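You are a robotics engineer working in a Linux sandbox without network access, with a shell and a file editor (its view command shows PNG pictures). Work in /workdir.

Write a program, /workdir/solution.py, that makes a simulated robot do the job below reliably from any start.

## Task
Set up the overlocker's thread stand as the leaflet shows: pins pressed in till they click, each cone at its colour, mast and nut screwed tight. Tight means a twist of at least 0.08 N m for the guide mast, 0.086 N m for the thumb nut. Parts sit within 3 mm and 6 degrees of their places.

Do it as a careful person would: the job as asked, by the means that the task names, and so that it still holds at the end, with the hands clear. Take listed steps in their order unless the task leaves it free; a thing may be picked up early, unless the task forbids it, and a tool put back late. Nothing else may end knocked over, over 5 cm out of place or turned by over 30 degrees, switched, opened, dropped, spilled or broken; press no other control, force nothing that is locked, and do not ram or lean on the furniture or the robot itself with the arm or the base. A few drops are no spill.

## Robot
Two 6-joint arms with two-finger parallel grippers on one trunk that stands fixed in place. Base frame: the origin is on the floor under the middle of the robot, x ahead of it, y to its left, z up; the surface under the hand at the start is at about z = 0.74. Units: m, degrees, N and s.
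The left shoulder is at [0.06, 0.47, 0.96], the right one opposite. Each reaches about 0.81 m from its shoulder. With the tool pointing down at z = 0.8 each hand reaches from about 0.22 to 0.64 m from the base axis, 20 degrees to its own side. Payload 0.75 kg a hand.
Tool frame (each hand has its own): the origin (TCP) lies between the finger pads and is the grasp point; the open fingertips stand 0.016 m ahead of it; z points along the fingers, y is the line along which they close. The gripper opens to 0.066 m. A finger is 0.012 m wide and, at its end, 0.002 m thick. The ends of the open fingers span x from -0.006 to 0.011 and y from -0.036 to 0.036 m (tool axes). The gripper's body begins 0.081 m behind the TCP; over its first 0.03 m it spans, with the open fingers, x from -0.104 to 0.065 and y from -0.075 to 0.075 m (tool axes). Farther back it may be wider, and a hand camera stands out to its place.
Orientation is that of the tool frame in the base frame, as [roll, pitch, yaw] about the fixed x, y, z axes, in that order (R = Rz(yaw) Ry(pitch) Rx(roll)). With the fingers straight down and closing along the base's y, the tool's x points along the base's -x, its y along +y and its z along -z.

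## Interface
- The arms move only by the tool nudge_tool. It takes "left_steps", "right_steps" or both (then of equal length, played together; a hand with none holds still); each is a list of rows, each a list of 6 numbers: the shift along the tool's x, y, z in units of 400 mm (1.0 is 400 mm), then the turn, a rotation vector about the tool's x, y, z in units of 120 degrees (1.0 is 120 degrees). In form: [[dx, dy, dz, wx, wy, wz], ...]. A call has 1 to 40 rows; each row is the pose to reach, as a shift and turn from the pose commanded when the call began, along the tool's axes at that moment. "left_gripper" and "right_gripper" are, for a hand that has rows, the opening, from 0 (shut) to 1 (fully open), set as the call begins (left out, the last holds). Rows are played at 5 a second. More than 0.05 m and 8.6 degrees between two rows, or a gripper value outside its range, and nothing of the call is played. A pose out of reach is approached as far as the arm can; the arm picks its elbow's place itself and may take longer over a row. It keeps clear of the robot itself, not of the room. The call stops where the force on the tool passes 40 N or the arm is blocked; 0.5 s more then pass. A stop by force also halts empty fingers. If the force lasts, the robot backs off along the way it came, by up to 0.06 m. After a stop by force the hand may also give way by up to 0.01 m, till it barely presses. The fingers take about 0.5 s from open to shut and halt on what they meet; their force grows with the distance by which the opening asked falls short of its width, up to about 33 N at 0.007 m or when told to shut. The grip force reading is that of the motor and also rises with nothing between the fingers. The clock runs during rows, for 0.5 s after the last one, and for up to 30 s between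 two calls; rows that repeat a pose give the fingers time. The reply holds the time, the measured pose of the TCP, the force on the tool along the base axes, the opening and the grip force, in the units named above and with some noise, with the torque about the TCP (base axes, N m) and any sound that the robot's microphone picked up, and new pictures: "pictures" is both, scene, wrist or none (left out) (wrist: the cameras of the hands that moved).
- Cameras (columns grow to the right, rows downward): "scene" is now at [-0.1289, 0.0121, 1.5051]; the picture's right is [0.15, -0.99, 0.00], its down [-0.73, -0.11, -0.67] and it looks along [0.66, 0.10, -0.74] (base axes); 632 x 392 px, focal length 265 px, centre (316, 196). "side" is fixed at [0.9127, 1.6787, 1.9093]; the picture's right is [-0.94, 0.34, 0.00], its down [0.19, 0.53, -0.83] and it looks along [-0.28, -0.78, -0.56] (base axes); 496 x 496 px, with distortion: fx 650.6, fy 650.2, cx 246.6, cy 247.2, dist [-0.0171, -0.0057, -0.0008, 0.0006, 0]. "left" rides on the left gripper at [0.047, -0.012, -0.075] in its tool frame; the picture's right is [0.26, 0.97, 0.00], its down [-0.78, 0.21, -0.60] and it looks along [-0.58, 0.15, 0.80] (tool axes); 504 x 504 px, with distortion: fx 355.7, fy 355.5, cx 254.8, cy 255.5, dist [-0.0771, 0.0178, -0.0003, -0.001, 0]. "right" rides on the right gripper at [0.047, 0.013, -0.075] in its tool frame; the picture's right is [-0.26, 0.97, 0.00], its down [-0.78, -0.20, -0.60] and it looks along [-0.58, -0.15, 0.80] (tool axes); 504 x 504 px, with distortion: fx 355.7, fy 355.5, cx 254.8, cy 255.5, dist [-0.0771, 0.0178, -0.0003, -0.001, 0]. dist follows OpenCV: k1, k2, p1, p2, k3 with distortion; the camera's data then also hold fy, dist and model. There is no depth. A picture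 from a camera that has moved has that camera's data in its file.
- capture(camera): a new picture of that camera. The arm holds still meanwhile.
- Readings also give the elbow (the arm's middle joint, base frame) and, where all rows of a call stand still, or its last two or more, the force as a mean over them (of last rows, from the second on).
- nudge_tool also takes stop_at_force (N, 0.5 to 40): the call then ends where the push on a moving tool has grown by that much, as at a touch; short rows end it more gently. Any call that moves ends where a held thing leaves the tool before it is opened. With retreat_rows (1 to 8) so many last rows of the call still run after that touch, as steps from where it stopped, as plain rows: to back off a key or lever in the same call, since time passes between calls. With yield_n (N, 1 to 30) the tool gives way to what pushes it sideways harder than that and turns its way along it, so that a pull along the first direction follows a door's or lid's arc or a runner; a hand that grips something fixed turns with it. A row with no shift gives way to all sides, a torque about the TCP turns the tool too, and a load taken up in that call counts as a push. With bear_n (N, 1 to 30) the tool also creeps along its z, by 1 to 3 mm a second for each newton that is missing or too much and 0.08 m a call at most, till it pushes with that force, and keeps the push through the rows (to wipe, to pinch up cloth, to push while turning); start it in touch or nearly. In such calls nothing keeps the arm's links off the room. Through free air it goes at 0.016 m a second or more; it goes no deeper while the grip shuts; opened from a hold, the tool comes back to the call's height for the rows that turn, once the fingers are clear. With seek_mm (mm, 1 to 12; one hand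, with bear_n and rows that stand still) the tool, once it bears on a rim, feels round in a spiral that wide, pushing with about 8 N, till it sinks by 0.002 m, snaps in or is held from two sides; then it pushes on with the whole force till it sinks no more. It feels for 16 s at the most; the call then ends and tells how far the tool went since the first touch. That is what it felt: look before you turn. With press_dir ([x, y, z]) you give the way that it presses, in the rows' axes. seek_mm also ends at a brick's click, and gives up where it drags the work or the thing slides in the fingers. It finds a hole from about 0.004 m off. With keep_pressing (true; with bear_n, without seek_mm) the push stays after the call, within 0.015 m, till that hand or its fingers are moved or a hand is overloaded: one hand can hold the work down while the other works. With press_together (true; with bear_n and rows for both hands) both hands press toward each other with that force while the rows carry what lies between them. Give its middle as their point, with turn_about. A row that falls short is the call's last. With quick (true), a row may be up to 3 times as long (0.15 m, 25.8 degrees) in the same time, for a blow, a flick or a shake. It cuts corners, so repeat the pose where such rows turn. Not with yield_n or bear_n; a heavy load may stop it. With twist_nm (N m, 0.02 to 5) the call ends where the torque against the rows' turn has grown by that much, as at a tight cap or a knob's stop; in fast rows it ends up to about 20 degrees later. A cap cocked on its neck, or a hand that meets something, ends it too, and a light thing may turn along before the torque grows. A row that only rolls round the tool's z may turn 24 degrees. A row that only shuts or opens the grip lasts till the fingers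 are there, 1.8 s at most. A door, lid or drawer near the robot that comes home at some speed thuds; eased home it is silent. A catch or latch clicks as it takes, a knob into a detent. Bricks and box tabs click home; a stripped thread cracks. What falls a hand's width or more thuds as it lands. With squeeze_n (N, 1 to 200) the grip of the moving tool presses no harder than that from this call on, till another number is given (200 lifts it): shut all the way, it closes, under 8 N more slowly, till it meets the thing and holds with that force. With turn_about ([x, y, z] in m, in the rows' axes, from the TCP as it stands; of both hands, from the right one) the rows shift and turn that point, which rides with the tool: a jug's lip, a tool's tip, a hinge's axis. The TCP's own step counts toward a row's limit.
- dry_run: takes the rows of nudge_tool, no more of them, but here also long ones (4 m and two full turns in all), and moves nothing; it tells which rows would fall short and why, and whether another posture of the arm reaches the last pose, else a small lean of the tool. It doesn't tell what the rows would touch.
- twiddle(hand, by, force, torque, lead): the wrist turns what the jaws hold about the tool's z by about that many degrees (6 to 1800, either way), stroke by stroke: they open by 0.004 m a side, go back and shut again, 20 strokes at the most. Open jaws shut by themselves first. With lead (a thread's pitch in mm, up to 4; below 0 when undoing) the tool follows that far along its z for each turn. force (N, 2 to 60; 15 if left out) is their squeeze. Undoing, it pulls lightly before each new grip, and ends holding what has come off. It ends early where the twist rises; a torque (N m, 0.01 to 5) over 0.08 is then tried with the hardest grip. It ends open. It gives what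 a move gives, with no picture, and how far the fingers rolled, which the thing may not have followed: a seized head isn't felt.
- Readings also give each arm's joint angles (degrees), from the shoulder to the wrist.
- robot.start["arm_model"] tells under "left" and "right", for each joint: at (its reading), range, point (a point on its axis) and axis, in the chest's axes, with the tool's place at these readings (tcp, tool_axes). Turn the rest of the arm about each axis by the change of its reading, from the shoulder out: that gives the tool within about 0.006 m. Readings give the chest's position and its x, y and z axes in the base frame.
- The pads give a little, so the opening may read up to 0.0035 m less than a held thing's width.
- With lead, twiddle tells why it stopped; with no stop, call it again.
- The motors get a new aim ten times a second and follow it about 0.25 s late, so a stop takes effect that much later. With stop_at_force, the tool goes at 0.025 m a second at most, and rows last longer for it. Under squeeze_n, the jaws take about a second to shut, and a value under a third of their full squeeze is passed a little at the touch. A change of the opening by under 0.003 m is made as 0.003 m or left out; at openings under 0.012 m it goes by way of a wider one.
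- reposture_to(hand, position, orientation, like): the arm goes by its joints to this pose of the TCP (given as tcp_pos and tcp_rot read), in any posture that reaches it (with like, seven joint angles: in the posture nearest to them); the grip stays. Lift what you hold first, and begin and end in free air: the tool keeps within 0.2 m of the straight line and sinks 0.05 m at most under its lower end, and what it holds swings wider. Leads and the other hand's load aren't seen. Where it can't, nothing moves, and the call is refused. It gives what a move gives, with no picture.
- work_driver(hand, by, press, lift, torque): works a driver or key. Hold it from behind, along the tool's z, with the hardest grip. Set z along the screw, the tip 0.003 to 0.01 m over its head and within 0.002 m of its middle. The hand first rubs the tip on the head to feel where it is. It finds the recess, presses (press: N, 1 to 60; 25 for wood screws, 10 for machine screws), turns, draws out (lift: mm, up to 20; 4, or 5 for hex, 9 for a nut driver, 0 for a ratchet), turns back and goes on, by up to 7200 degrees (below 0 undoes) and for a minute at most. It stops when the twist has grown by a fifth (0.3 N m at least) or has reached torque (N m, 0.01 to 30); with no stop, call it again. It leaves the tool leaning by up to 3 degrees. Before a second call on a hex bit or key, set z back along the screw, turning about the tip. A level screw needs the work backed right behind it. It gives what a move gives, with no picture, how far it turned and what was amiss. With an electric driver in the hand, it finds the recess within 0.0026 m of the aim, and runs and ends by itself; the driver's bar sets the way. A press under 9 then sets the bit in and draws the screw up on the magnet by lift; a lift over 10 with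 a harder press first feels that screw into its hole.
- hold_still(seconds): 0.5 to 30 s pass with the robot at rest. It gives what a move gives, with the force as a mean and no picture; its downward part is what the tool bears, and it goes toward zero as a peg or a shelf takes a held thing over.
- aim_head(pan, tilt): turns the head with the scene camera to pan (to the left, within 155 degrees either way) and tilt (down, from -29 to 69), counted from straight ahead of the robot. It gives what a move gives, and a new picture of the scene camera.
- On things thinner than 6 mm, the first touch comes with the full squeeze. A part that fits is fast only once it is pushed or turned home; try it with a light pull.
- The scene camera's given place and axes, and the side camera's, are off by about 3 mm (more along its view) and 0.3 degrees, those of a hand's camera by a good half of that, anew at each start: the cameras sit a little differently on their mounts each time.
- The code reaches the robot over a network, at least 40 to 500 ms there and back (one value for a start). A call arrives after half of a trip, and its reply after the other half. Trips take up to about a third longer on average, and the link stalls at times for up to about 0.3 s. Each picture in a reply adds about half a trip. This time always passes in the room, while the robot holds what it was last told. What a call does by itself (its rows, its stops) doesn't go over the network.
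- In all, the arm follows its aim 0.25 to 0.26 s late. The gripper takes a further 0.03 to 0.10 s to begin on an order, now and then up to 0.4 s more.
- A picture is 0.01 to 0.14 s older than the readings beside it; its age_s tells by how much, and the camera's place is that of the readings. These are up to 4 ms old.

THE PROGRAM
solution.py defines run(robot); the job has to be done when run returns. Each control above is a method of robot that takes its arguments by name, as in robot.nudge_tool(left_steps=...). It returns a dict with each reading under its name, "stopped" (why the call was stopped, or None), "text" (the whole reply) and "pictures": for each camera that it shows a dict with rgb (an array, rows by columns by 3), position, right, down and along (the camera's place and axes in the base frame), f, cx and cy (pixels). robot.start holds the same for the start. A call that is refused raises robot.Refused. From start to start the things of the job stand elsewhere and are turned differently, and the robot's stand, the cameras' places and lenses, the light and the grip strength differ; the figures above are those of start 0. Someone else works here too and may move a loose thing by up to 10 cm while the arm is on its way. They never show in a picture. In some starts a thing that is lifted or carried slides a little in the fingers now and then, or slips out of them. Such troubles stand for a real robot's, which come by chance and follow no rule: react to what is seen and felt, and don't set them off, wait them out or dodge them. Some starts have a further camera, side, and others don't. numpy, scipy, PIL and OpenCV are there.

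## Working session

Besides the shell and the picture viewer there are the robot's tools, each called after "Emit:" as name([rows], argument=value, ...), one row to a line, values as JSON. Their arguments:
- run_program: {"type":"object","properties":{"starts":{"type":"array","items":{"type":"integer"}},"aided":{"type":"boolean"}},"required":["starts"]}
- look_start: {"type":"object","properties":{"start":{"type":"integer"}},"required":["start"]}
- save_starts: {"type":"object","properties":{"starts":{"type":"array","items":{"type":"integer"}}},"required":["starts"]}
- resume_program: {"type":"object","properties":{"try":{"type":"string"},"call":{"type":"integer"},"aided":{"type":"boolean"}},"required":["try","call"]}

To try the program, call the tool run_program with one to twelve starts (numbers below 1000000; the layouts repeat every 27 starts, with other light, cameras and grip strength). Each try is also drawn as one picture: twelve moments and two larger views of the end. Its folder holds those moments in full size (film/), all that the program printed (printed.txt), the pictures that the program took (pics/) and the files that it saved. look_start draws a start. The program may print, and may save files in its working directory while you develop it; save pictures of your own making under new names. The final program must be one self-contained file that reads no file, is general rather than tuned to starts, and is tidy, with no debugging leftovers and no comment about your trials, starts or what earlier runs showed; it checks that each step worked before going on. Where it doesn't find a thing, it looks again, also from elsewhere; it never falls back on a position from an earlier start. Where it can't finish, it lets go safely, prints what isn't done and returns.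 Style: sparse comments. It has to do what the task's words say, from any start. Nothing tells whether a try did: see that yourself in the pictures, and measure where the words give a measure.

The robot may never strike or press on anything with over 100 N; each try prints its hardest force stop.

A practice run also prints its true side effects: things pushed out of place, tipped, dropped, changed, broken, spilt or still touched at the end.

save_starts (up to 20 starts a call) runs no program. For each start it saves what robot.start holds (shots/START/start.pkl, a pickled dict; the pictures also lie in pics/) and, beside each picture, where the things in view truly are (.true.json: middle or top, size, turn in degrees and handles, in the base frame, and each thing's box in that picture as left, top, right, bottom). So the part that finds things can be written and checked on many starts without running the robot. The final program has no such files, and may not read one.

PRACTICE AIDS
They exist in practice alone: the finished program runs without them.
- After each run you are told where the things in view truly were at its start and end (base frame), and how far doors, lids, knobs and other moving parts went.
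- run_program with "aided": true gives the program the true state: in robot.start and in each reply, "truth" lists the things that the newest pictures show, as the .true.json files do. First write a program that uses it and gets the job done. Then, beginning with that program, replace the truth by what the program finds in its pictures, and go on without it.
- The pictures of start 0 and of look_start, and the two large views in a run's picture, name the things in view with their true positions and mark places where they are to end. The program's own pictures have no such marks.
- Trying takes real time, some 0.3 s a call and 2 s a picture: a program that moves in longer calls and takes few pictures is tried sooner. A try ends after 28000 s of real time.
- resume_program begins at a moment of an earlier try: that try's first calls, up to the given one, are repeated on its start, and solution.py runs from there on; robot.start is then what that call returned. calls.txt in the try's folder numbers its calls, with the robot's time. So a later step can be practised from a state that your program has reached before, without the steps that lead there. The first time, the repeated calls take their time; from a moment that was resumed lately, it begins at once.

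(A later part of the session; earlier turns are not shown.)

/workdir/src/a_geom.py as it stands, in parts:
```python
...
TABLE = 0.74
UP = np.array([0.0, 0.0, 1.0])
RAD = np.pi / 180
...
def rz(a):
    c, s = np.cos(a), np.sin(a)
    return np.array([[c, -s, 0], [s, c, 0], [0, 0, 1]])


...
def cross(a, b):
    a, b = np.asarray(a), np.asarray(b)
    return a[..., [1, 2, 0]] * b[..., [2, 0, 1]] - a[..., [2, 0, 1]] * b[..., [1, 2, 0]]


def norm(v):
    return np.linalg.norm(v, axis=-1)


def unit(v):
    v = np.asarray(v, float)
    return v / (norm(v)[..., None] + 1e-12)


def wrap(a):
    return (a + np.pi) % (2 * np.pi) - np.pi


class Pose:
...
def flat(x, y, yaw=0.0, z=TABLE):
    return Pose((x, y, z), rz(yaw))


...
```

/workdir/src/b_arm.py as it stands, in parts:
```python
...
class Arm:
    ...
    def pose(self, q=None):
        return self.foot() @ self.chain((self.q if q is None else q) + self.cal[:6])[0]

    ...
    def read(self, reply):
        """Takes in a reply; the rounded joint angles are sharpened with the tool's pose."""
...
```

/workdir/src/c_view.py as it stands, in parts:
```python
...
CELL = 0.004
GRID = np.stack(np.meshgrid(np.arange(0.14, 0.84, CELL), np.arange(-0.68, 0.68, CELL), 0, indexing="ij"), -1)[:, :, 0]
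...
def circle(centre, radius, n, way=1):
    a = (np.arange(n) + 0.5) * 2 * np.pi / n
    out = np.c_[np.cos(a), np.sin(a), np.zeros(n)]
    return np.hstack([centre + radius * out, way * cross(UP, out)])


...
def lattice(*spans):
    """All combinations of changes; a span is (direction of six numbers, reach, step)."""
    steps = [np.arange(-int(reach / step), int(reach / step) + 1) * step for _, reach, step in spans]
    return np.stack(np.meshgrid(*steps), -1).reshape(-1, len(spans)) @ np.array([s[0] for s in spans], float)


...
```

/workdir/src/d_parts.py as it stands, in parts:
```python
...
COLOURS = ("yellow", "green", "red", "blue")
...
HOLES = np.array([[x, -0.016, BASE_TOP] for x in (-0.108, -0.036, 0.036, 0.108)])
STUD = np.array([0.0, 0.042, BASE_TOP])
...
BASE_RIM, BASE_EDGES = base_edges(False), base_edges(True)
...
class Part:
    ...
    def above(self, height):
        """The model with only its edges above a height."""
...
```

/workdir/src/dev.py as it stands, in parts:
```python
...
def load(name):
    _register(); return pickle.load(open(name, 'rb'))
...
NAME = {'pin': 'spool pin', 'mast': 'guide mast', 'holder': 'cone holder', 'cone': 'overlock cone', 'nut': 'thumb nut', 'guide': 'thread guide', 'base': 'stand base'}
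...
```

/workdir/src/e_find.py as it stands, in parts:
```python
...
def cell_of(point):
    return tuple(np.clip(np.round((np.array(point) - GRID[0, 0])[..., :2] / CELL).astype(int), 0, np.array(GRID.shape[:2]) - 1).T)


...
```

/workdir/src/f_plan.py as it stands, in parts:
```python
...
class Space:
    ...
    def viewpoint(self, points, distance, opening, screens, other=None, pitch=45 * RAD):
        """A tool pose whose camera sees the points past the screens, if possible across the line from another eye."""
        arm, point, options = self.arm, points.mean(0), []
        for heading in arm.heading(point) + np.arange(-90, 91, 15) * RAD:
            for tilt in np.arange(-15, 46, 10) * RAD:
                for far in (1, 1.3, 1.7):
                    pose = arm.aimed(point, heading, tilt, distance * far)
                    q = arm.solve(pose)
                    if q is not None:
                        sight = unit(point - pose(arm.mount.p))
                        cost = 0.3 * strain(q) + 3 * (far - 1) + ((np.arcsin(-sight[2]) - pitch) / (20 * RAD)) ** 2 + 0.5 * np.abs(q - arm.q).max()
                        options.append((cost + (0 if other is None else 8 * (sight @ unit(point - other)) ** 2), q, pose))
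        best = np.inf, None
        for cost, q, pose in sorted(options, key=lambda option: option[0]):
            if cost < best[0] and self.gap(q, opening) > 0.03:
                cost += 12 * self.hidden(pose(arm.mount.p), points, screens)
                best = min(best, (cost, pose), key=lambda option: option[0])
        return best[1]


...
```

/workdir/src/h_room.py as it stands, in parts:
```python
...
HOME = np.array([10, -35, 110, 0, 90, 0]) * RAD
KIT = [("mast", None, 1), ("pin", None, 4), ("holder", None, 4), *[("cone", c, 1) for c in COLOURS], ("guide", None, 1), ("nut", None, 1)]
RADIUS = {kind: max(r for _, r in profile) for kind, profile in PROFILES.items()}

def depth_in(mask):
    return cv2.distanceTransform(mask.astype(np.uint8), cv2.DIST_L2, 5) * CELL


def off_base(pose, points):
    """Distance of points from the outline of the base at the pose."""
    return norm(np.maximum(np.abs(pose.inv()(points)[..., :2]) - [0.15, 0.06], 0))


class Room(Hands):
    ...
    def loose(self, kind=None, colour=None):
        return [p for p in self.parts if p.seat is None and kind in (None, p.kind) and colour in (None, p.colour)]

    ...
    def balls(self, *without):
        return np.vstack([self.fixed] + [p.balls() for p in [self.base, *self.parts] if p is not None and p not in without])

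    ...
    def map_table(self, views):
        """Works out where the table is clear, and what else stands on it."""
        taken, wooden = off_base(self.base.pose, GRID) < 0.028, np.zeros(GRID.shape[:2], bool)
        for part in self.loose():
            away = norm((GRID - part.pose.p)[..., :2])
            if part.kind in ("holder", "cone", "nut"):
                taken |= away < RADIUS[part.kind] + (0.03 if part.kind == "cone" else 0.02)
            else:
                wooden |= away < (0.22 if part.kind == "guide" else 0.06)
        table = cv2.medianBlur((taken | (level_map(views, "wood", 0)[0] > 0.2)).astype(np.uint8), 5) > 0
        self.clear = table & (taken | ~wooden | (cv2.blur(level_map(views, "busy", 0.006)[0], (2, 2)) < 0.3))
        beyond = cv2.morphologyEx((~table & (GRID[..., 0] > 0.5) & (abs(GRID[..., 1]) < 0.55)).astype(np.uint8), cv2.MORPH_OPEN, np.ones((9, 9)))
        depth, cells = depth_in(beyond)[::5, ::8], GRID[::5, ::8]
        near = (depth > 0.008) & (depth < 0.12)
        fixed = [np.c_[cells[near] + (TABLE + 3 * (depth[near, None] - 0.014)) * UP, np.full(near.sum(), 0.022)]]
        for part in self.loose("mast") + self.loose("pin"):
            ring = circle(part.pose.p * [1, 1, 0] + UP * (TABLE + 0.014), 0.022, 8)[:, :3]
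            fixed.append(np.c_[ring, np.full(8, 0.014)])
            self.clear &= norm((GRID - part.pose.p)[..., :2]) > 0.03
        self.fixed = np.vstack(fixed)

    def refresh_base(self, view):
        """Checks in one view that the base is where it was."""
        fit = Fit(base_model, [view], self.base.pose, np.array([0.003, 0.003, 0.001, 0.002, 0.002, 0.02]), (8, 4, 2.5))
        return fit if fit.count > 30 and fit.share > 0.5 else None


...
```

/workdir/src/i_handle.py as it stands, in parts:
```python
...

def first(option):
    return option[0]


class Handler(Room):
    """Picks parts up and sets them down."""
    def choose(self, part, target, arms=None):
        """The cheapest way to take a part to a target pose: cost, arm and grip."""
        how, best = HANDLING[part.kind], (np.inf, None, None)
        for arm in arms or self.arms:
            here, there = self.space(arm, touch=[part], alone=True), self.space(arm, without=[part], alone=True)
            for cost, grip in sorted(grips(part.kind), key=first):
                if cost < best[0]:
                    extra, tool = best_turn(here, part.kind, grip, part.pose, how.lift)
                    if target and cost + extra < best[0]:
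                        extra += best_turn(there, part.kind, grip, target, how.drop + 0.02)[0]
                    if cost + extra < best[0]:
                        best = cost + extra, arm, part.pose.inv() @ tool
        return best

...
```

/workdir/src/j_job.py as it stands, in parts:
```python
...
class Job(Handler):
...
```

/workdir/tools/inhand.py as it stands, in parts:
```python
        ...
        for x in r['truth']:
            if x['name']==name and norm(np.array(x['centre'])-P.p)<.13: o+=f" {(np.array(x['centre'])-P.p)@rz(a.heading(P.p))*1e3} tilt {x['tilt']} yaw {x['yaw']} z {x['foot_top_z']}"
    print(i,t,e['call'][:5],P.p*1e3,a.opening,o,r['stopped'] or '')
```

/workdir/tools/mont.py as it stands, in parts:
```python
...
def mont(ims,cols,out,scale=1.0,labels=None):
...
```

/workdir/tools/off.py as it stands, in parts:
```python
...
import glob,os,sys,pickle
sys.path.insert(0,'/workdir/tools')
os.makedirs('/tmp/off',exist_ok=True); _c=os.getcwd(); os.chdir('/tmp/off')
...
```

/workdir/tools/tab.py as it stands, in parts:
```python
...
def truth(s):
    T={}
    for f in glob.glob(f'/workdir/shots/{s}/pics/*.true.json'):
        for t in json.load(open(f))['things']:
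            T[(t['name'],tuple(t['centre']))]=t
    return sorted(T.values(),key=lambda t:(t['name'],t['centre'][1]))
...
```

```bash
cd /workdir && python3 - <<'E'
s=open('src/h_room.py').read()
a=s.index('    def refresh_base')
s=s[:a]+'''    def spots(self, part, keep_off=False):
        """Points of the table with room for a part, and how much room is left round it there."""
        free = self.clear & (off_base(self.base.pose, GRID) > 0) & np.logical_not(keep_off)
        for other in self.loose():
            if other is not part and other.kind in STANDING:
                free &= norm((GRID - other.pose.p)[..., :2]) > RADIUS[other.kind]
        room = depth_in(np.pad(free, 1))[1:-1:3, 1:-1:3] - RADIUS[part.kind]
        return GRID[::3, ::3][room > 0.01] + UP * TABLE, room[room > 0.01]

    def plan_shift(self):
        """The best pull of the base toward easy reach: the poses on the way, and the parts that stand there."""
        depth, standing = depth_in(np.pad(self.clear, 1))[1:-1, 1:-1], [p for p in self.loose() if p.kind in STANDING]
        places, radii = np.array([p.pose.p for p in standing]), np.array([RADIUS[p.kind] for p in standing])
        best = remoteness(self.base.pose, self.arms), [], []
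        for shift in lattice((X, 0.26, 0.008), (Y, 0.2, 0.008))[:, :3]:
            poses = dragged(self.base.pose, shift) if shift[0] < 0.05 else [self.base.pose]
            cost = 0.5 + remoteness(poses[-1], self.arms) + 8 * norm(shift)
            if cost < best[0]:
                margin = 0.006 + 0.05 * norm(shift)
                room = min(depth[cell_of(pose(BASE_RIM[:, :3]))].min() for pose in poses[2:] or poses)
                gaps = np.min([off_base(pose, places) for pose in poses[2:] or poses], 0) - radii
                cost += (gaps < margin).sum() * 0.7 + (max(margin - room, 0) / 0.006) ** 2 + (np.inf if room == 0 else 0)
                best = min(best, (cost, poses, [p for p, gap in zip(standing, gaps) if gap < margin]), key=first)
        return best[1:]


def dragged(pose, shift, steps=8):
    """The poses that the base passes through when it is pulled by its stud."""
    poses, stud = [], STUD * [1, 1, 0]
    for _ in range(steps):
        arm = pose.R @ stud
        R = rz(cross(arm, shift / steps)[2] / 0.023) @ pose.R
        poses.append(pose := Pose(pose(stud) + shift / steps - R @ stud, R))
    return poses


def remoteness(pose, arms):
    """The cost of the base's place: the left arm has to reach the holes, and either arm the stud from above."""
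    stud, holes = pose(STUD)[:2], pose(HOLES)[:, :2]
    left, right = (arm.shoulder[:2] for arm in arms)
    behind = (unit(holes - stud) * unit(holes - left)).sum(1) > 0.7
    over = [(min(norm(stud - left), norm(stud - right)) - 0.485) / 0.014, (norm(stud - left) - 0.57) / 0.03,
            ((norm(holes - left) + 0.02 * behind).max() - 0.65) / 0.02]
    return (np.maximum(over, 0) ** 2).sum()
'''
s=s.replace('RADIUS = {','STANDING = ("holder", "cone", "nut")\nRADIUS = {').replace('if part.kind in ("holder", "cone", "nut"):','if part.kind in STANDING:')
open('src/h_room.py','w').write(s)
s=open('src/i_handle.py').read()
s=s.replace('''def first(option):
    return option[0]


''','')
open('src/i_handle.py','w').write(s)
s=open('src/a_geom.py').read()
s=s.replace('''def wrap(a):''','''def first(option):
    return option[0]


def wrap(a):''')
open('src/a_geom.py','w').write(s)
s=open('src/f_plan.py').read().replace('key=lambda option: option[0]','key=first'); open('src/f_plan.py','w').write(s)
E
cat > tools/rooms.py <<'E'
import sys; sys.path.insert(0,'/workdir/tools')
from off import *
import off; off.note=lambda *a:None
KIND={v:k for k,v in NAME.items()}
def room(s):
    fs=sorted(f for f in glob.glob('/workdir/runs/*/ck_look.pkl') if int(f.split('_start')[1].split('/')[0])%27==s and f>'/workdir/runs/027')
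    if fs or os.path.exists(f'/tmp/room{s}.pkl'):
        r=load(fs[-1] if fs else f'/tmp/room{s}.pkl'); r.__class__=Job
        for a in r.arms: a.q=HOME.copy()
        r.real=True; return r
    class R_: start=pickle.load(open(f'/workdir/shots/{s}/start.pkl','rb'))
    r=Job(R_); r.real=False; cols=list(COLOURS); np.random.default_rng(s).shuffle(cols)
    for a in r.arms: a.q=HOME.copy()
    r.clear=(GRID[...,0]>0.18)&(GRID[...,0]<0.68); fixed=[]
    for t in truth(s):
        k=KIND[t['name']]; P=flat(*t['centre'][:2],t['yaw']*RAD,t['foot_top_z'][0])
        if k=='base': r.base=Part(k,P); continue
        if k=='guide': P=P@Pose((0,0.027,0))
        p=Part(k,P,cols.pop() if k=='cone' else None); r.parts.append(p)
        if k in('pin','mast'):
            r.clear&=norm((GRID-P.p)[...,:2])>0.038; fixed.append(np.c_[circle(P.p*[1,1,0]+UP*(TABLE+.014),.022,8)[:,:3],np.full(8,.014)])
        if k=='guide':
            for b in p.balls(): r.clear&=norm((GRID-b[:3])[...,:2])>0.016
    r.fixed=np.vstack(fixed); return r
def draw(r,poses=(),way=(),S=2.2,txt=''):
    im=cv2.resize(np.dstack([r.clear*220]*3).astype(np.uint8),None,fx=S,fy=S,interpolation=cv2.INTER_NEAREST)
    def px(p): return ((np.array(p)[...,:2]-GRID[0,0,:2])/CELL*S)[...,::-1].round().astype(np.int32)
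    box=np.array([(-.15,-.06,0),(.15,-.06,0),(.15,.06,0),(-.15,.06,0)])
    for P,c in [(r.base.pose,(0,0,0))]+[(P,(255,0,0)) for P in poses[-1:]]:
        cv2.polylines(im,[px(P(box))],True,c,1); cv2.circle(im,tuple(px(P(STUD)).tolist()),3,c,-1)
    for p in r.loose():
        if p.kind in STANDING: cv2.circle(im,tuple(px(p.pose.p).tolist()),int(RADIUS[p.kind]/CELL*S),{'holder':(80,80,80),'cone':(0,160,0),'nut':(0,120,255)}[p.kind],-1 if p not in way else 2)
    for a in r.arms: cv2.circle(im,tuple(px(a.shoulder).tolist()),int(0.49/CELL*S),(0,0,255),1)
    im=np.ascontiguousarray(im[::-1,::-1][int(30*S):,int(25*S):-int(45*S)]); cv2.putText(im,txt,(5,20),0,.6,(0,0,255),2); return im
E
cat > /tmp/t2.py <<'E'
import sys; sys.path.insert(0,'/workdir/tools')
from rooms import *
ims=[]
for s in range(27):
    r=room(s); t=time.time(); poses,way=r.plan_shift(); P=poses[-1] if poses else r.base.pose
    print(s,r.real,'%.1f->%.1f'%(remoteness(r.base.pose,r.arms),remoteness(P,r.arms)),(P(STUD)-r.base.pose(STUD))[:2]*100,'dl %.3f dr %.3f'%tuple(norm((P(STUD)-a.shoulder)[:2]) for a in r.arms),'holes %.3f'%norm((P(HOLES)-r.left.shoulder)[:,:2]).max(),[p.kind[0] for p in way],round(time.time()-t,1))
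    ims.append(draw(r,poses,way,1.7,str(s)))
mont(ims,4,'/workdir/v/a.png',1)
E
python3 /tmp/t2.py
```

```text
0 True 21.7->0.0 [-4.   5.6] dl 0.483 dr 0.714 holes 0.540 [] 0.6
1 True 86.7->6.8 [-14.4   6.4] dl 0.590 dr 0.497 holes 0.677 ['h', 'h', 'n'] 0.6
2 True 51.2->0.1 [-12.   -1.6] dl 0.488 dr 0.711 holes 0.600 ['h'] 0.7
3 True 215.6->22.8 [-13.6  -4.8] dl 0.635 dr 0.520 holes 0.715 ['h', 'h', 'h'] 0.7
4 False 58.8->0.1 [-12.    2.4] dl 0.490 dr 0.656 holes 0.546 ['h', 'h'] 0.7
5 False 16.8->0.0 [-2.4  5.6] dl 0.485 dr 0.692 holes 0.548 [] 0.6
6 False 61.8->0.3 [-12.  16.] dl 0.492 dr 0.604 holes 0.581 ['h'] 0.6
7 False 87.2->0.0 [-8.8 16. ] dl 0.487 dr 0.672 holes 0.567 [] 0.6
8 True 125.8->7.0 [-10.4  20. ] dl 0.522 dr 0.648 holes 0.611 ['h'] 0.6
9 True 221.5->2.5 [-17.6   6.4] dl 0.507 dr 0.670 holes 0.586 ['h', 'h', 'h'] 0.6
10 True 150.7->0.0 [-11.2  10.4] dl 0.484 dr 0.667 holes 0.582 ['h', 'h'] 0.6
11 True 182.4->1.9 [-12.8  12. ] dl 0.504 dr 0.650 holes 0.621 ['h'] 0.7
12 False 130.8->0.0 [-8.  13.6] dl 0.487 dr 0.709 holes 0.561 ['h'] 0.6
13 True 145.3->15.0 [-12.8  -4. ] dl 0.661 dr 0.517 holes 0.663 ['h'] 0.7
14 False 194.3->0.0 [-17.6   8.8] dl 0.483 dr 0.645 holes 0.571 ['h', 'h', 'h'] 0.6
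15 True 95.2->0.4 [-8.8  8. ] dl 0.494 dr 0.620 holes 0.601 ['h', 'h', 'h'] 0.7
16 False 65.9->0.0 [-5.6 10.4] dl 0.485 dr 0.703 holes 0.539 [] 0.6
17 False 45.0->0.0 [ 3.2 14.4] dl 0.483 dr 0.720 holes 0.589 [] 0.6
18 False 14.1->0.0 [-4.   3.2] dl 0.487 dr 0.695 holes 0.534 [] 0.6
19 True 264.0->5.7 [-25.6   6.4] dl 0.544 dr 0.507 holes 0.666 ['h', 'h', 'h', 'h'] 0.5
20 True 6.5->0.0 [-2.4  2.4] dl 0.487 dr 0.697 holes 0.559 [] 0.6
21 False 72.5->0.6 [-14.4  11.2] dl 0.495 dr 0.586 holes 0.585 ['h'] 0.6
22 False 45.2->0.0 [-10.4  -5.6] dl 0.574 dr 0.486 holes 0.648 ['n'] 0.7
23 False 182.7->1.1 [-25.6   3.2] dl 0.525 dr 0.493 holes 0.647 ['h', 'h'] 0.5
24 False 67.5->0.0 [-9.6  6.4] dl 0.484 dr 0.738 holes 0.528 ['h', 'h'] 0.7
25 False 0.1->0.1 [0. 0.] dl 0.490 dr 0.695 holes 0.532 [] 0.5
26 False 97.6->0.0 [-8.8  8. ] dl 0.486 dr 0.703 holes 0.606 ['h'] 0.6
```

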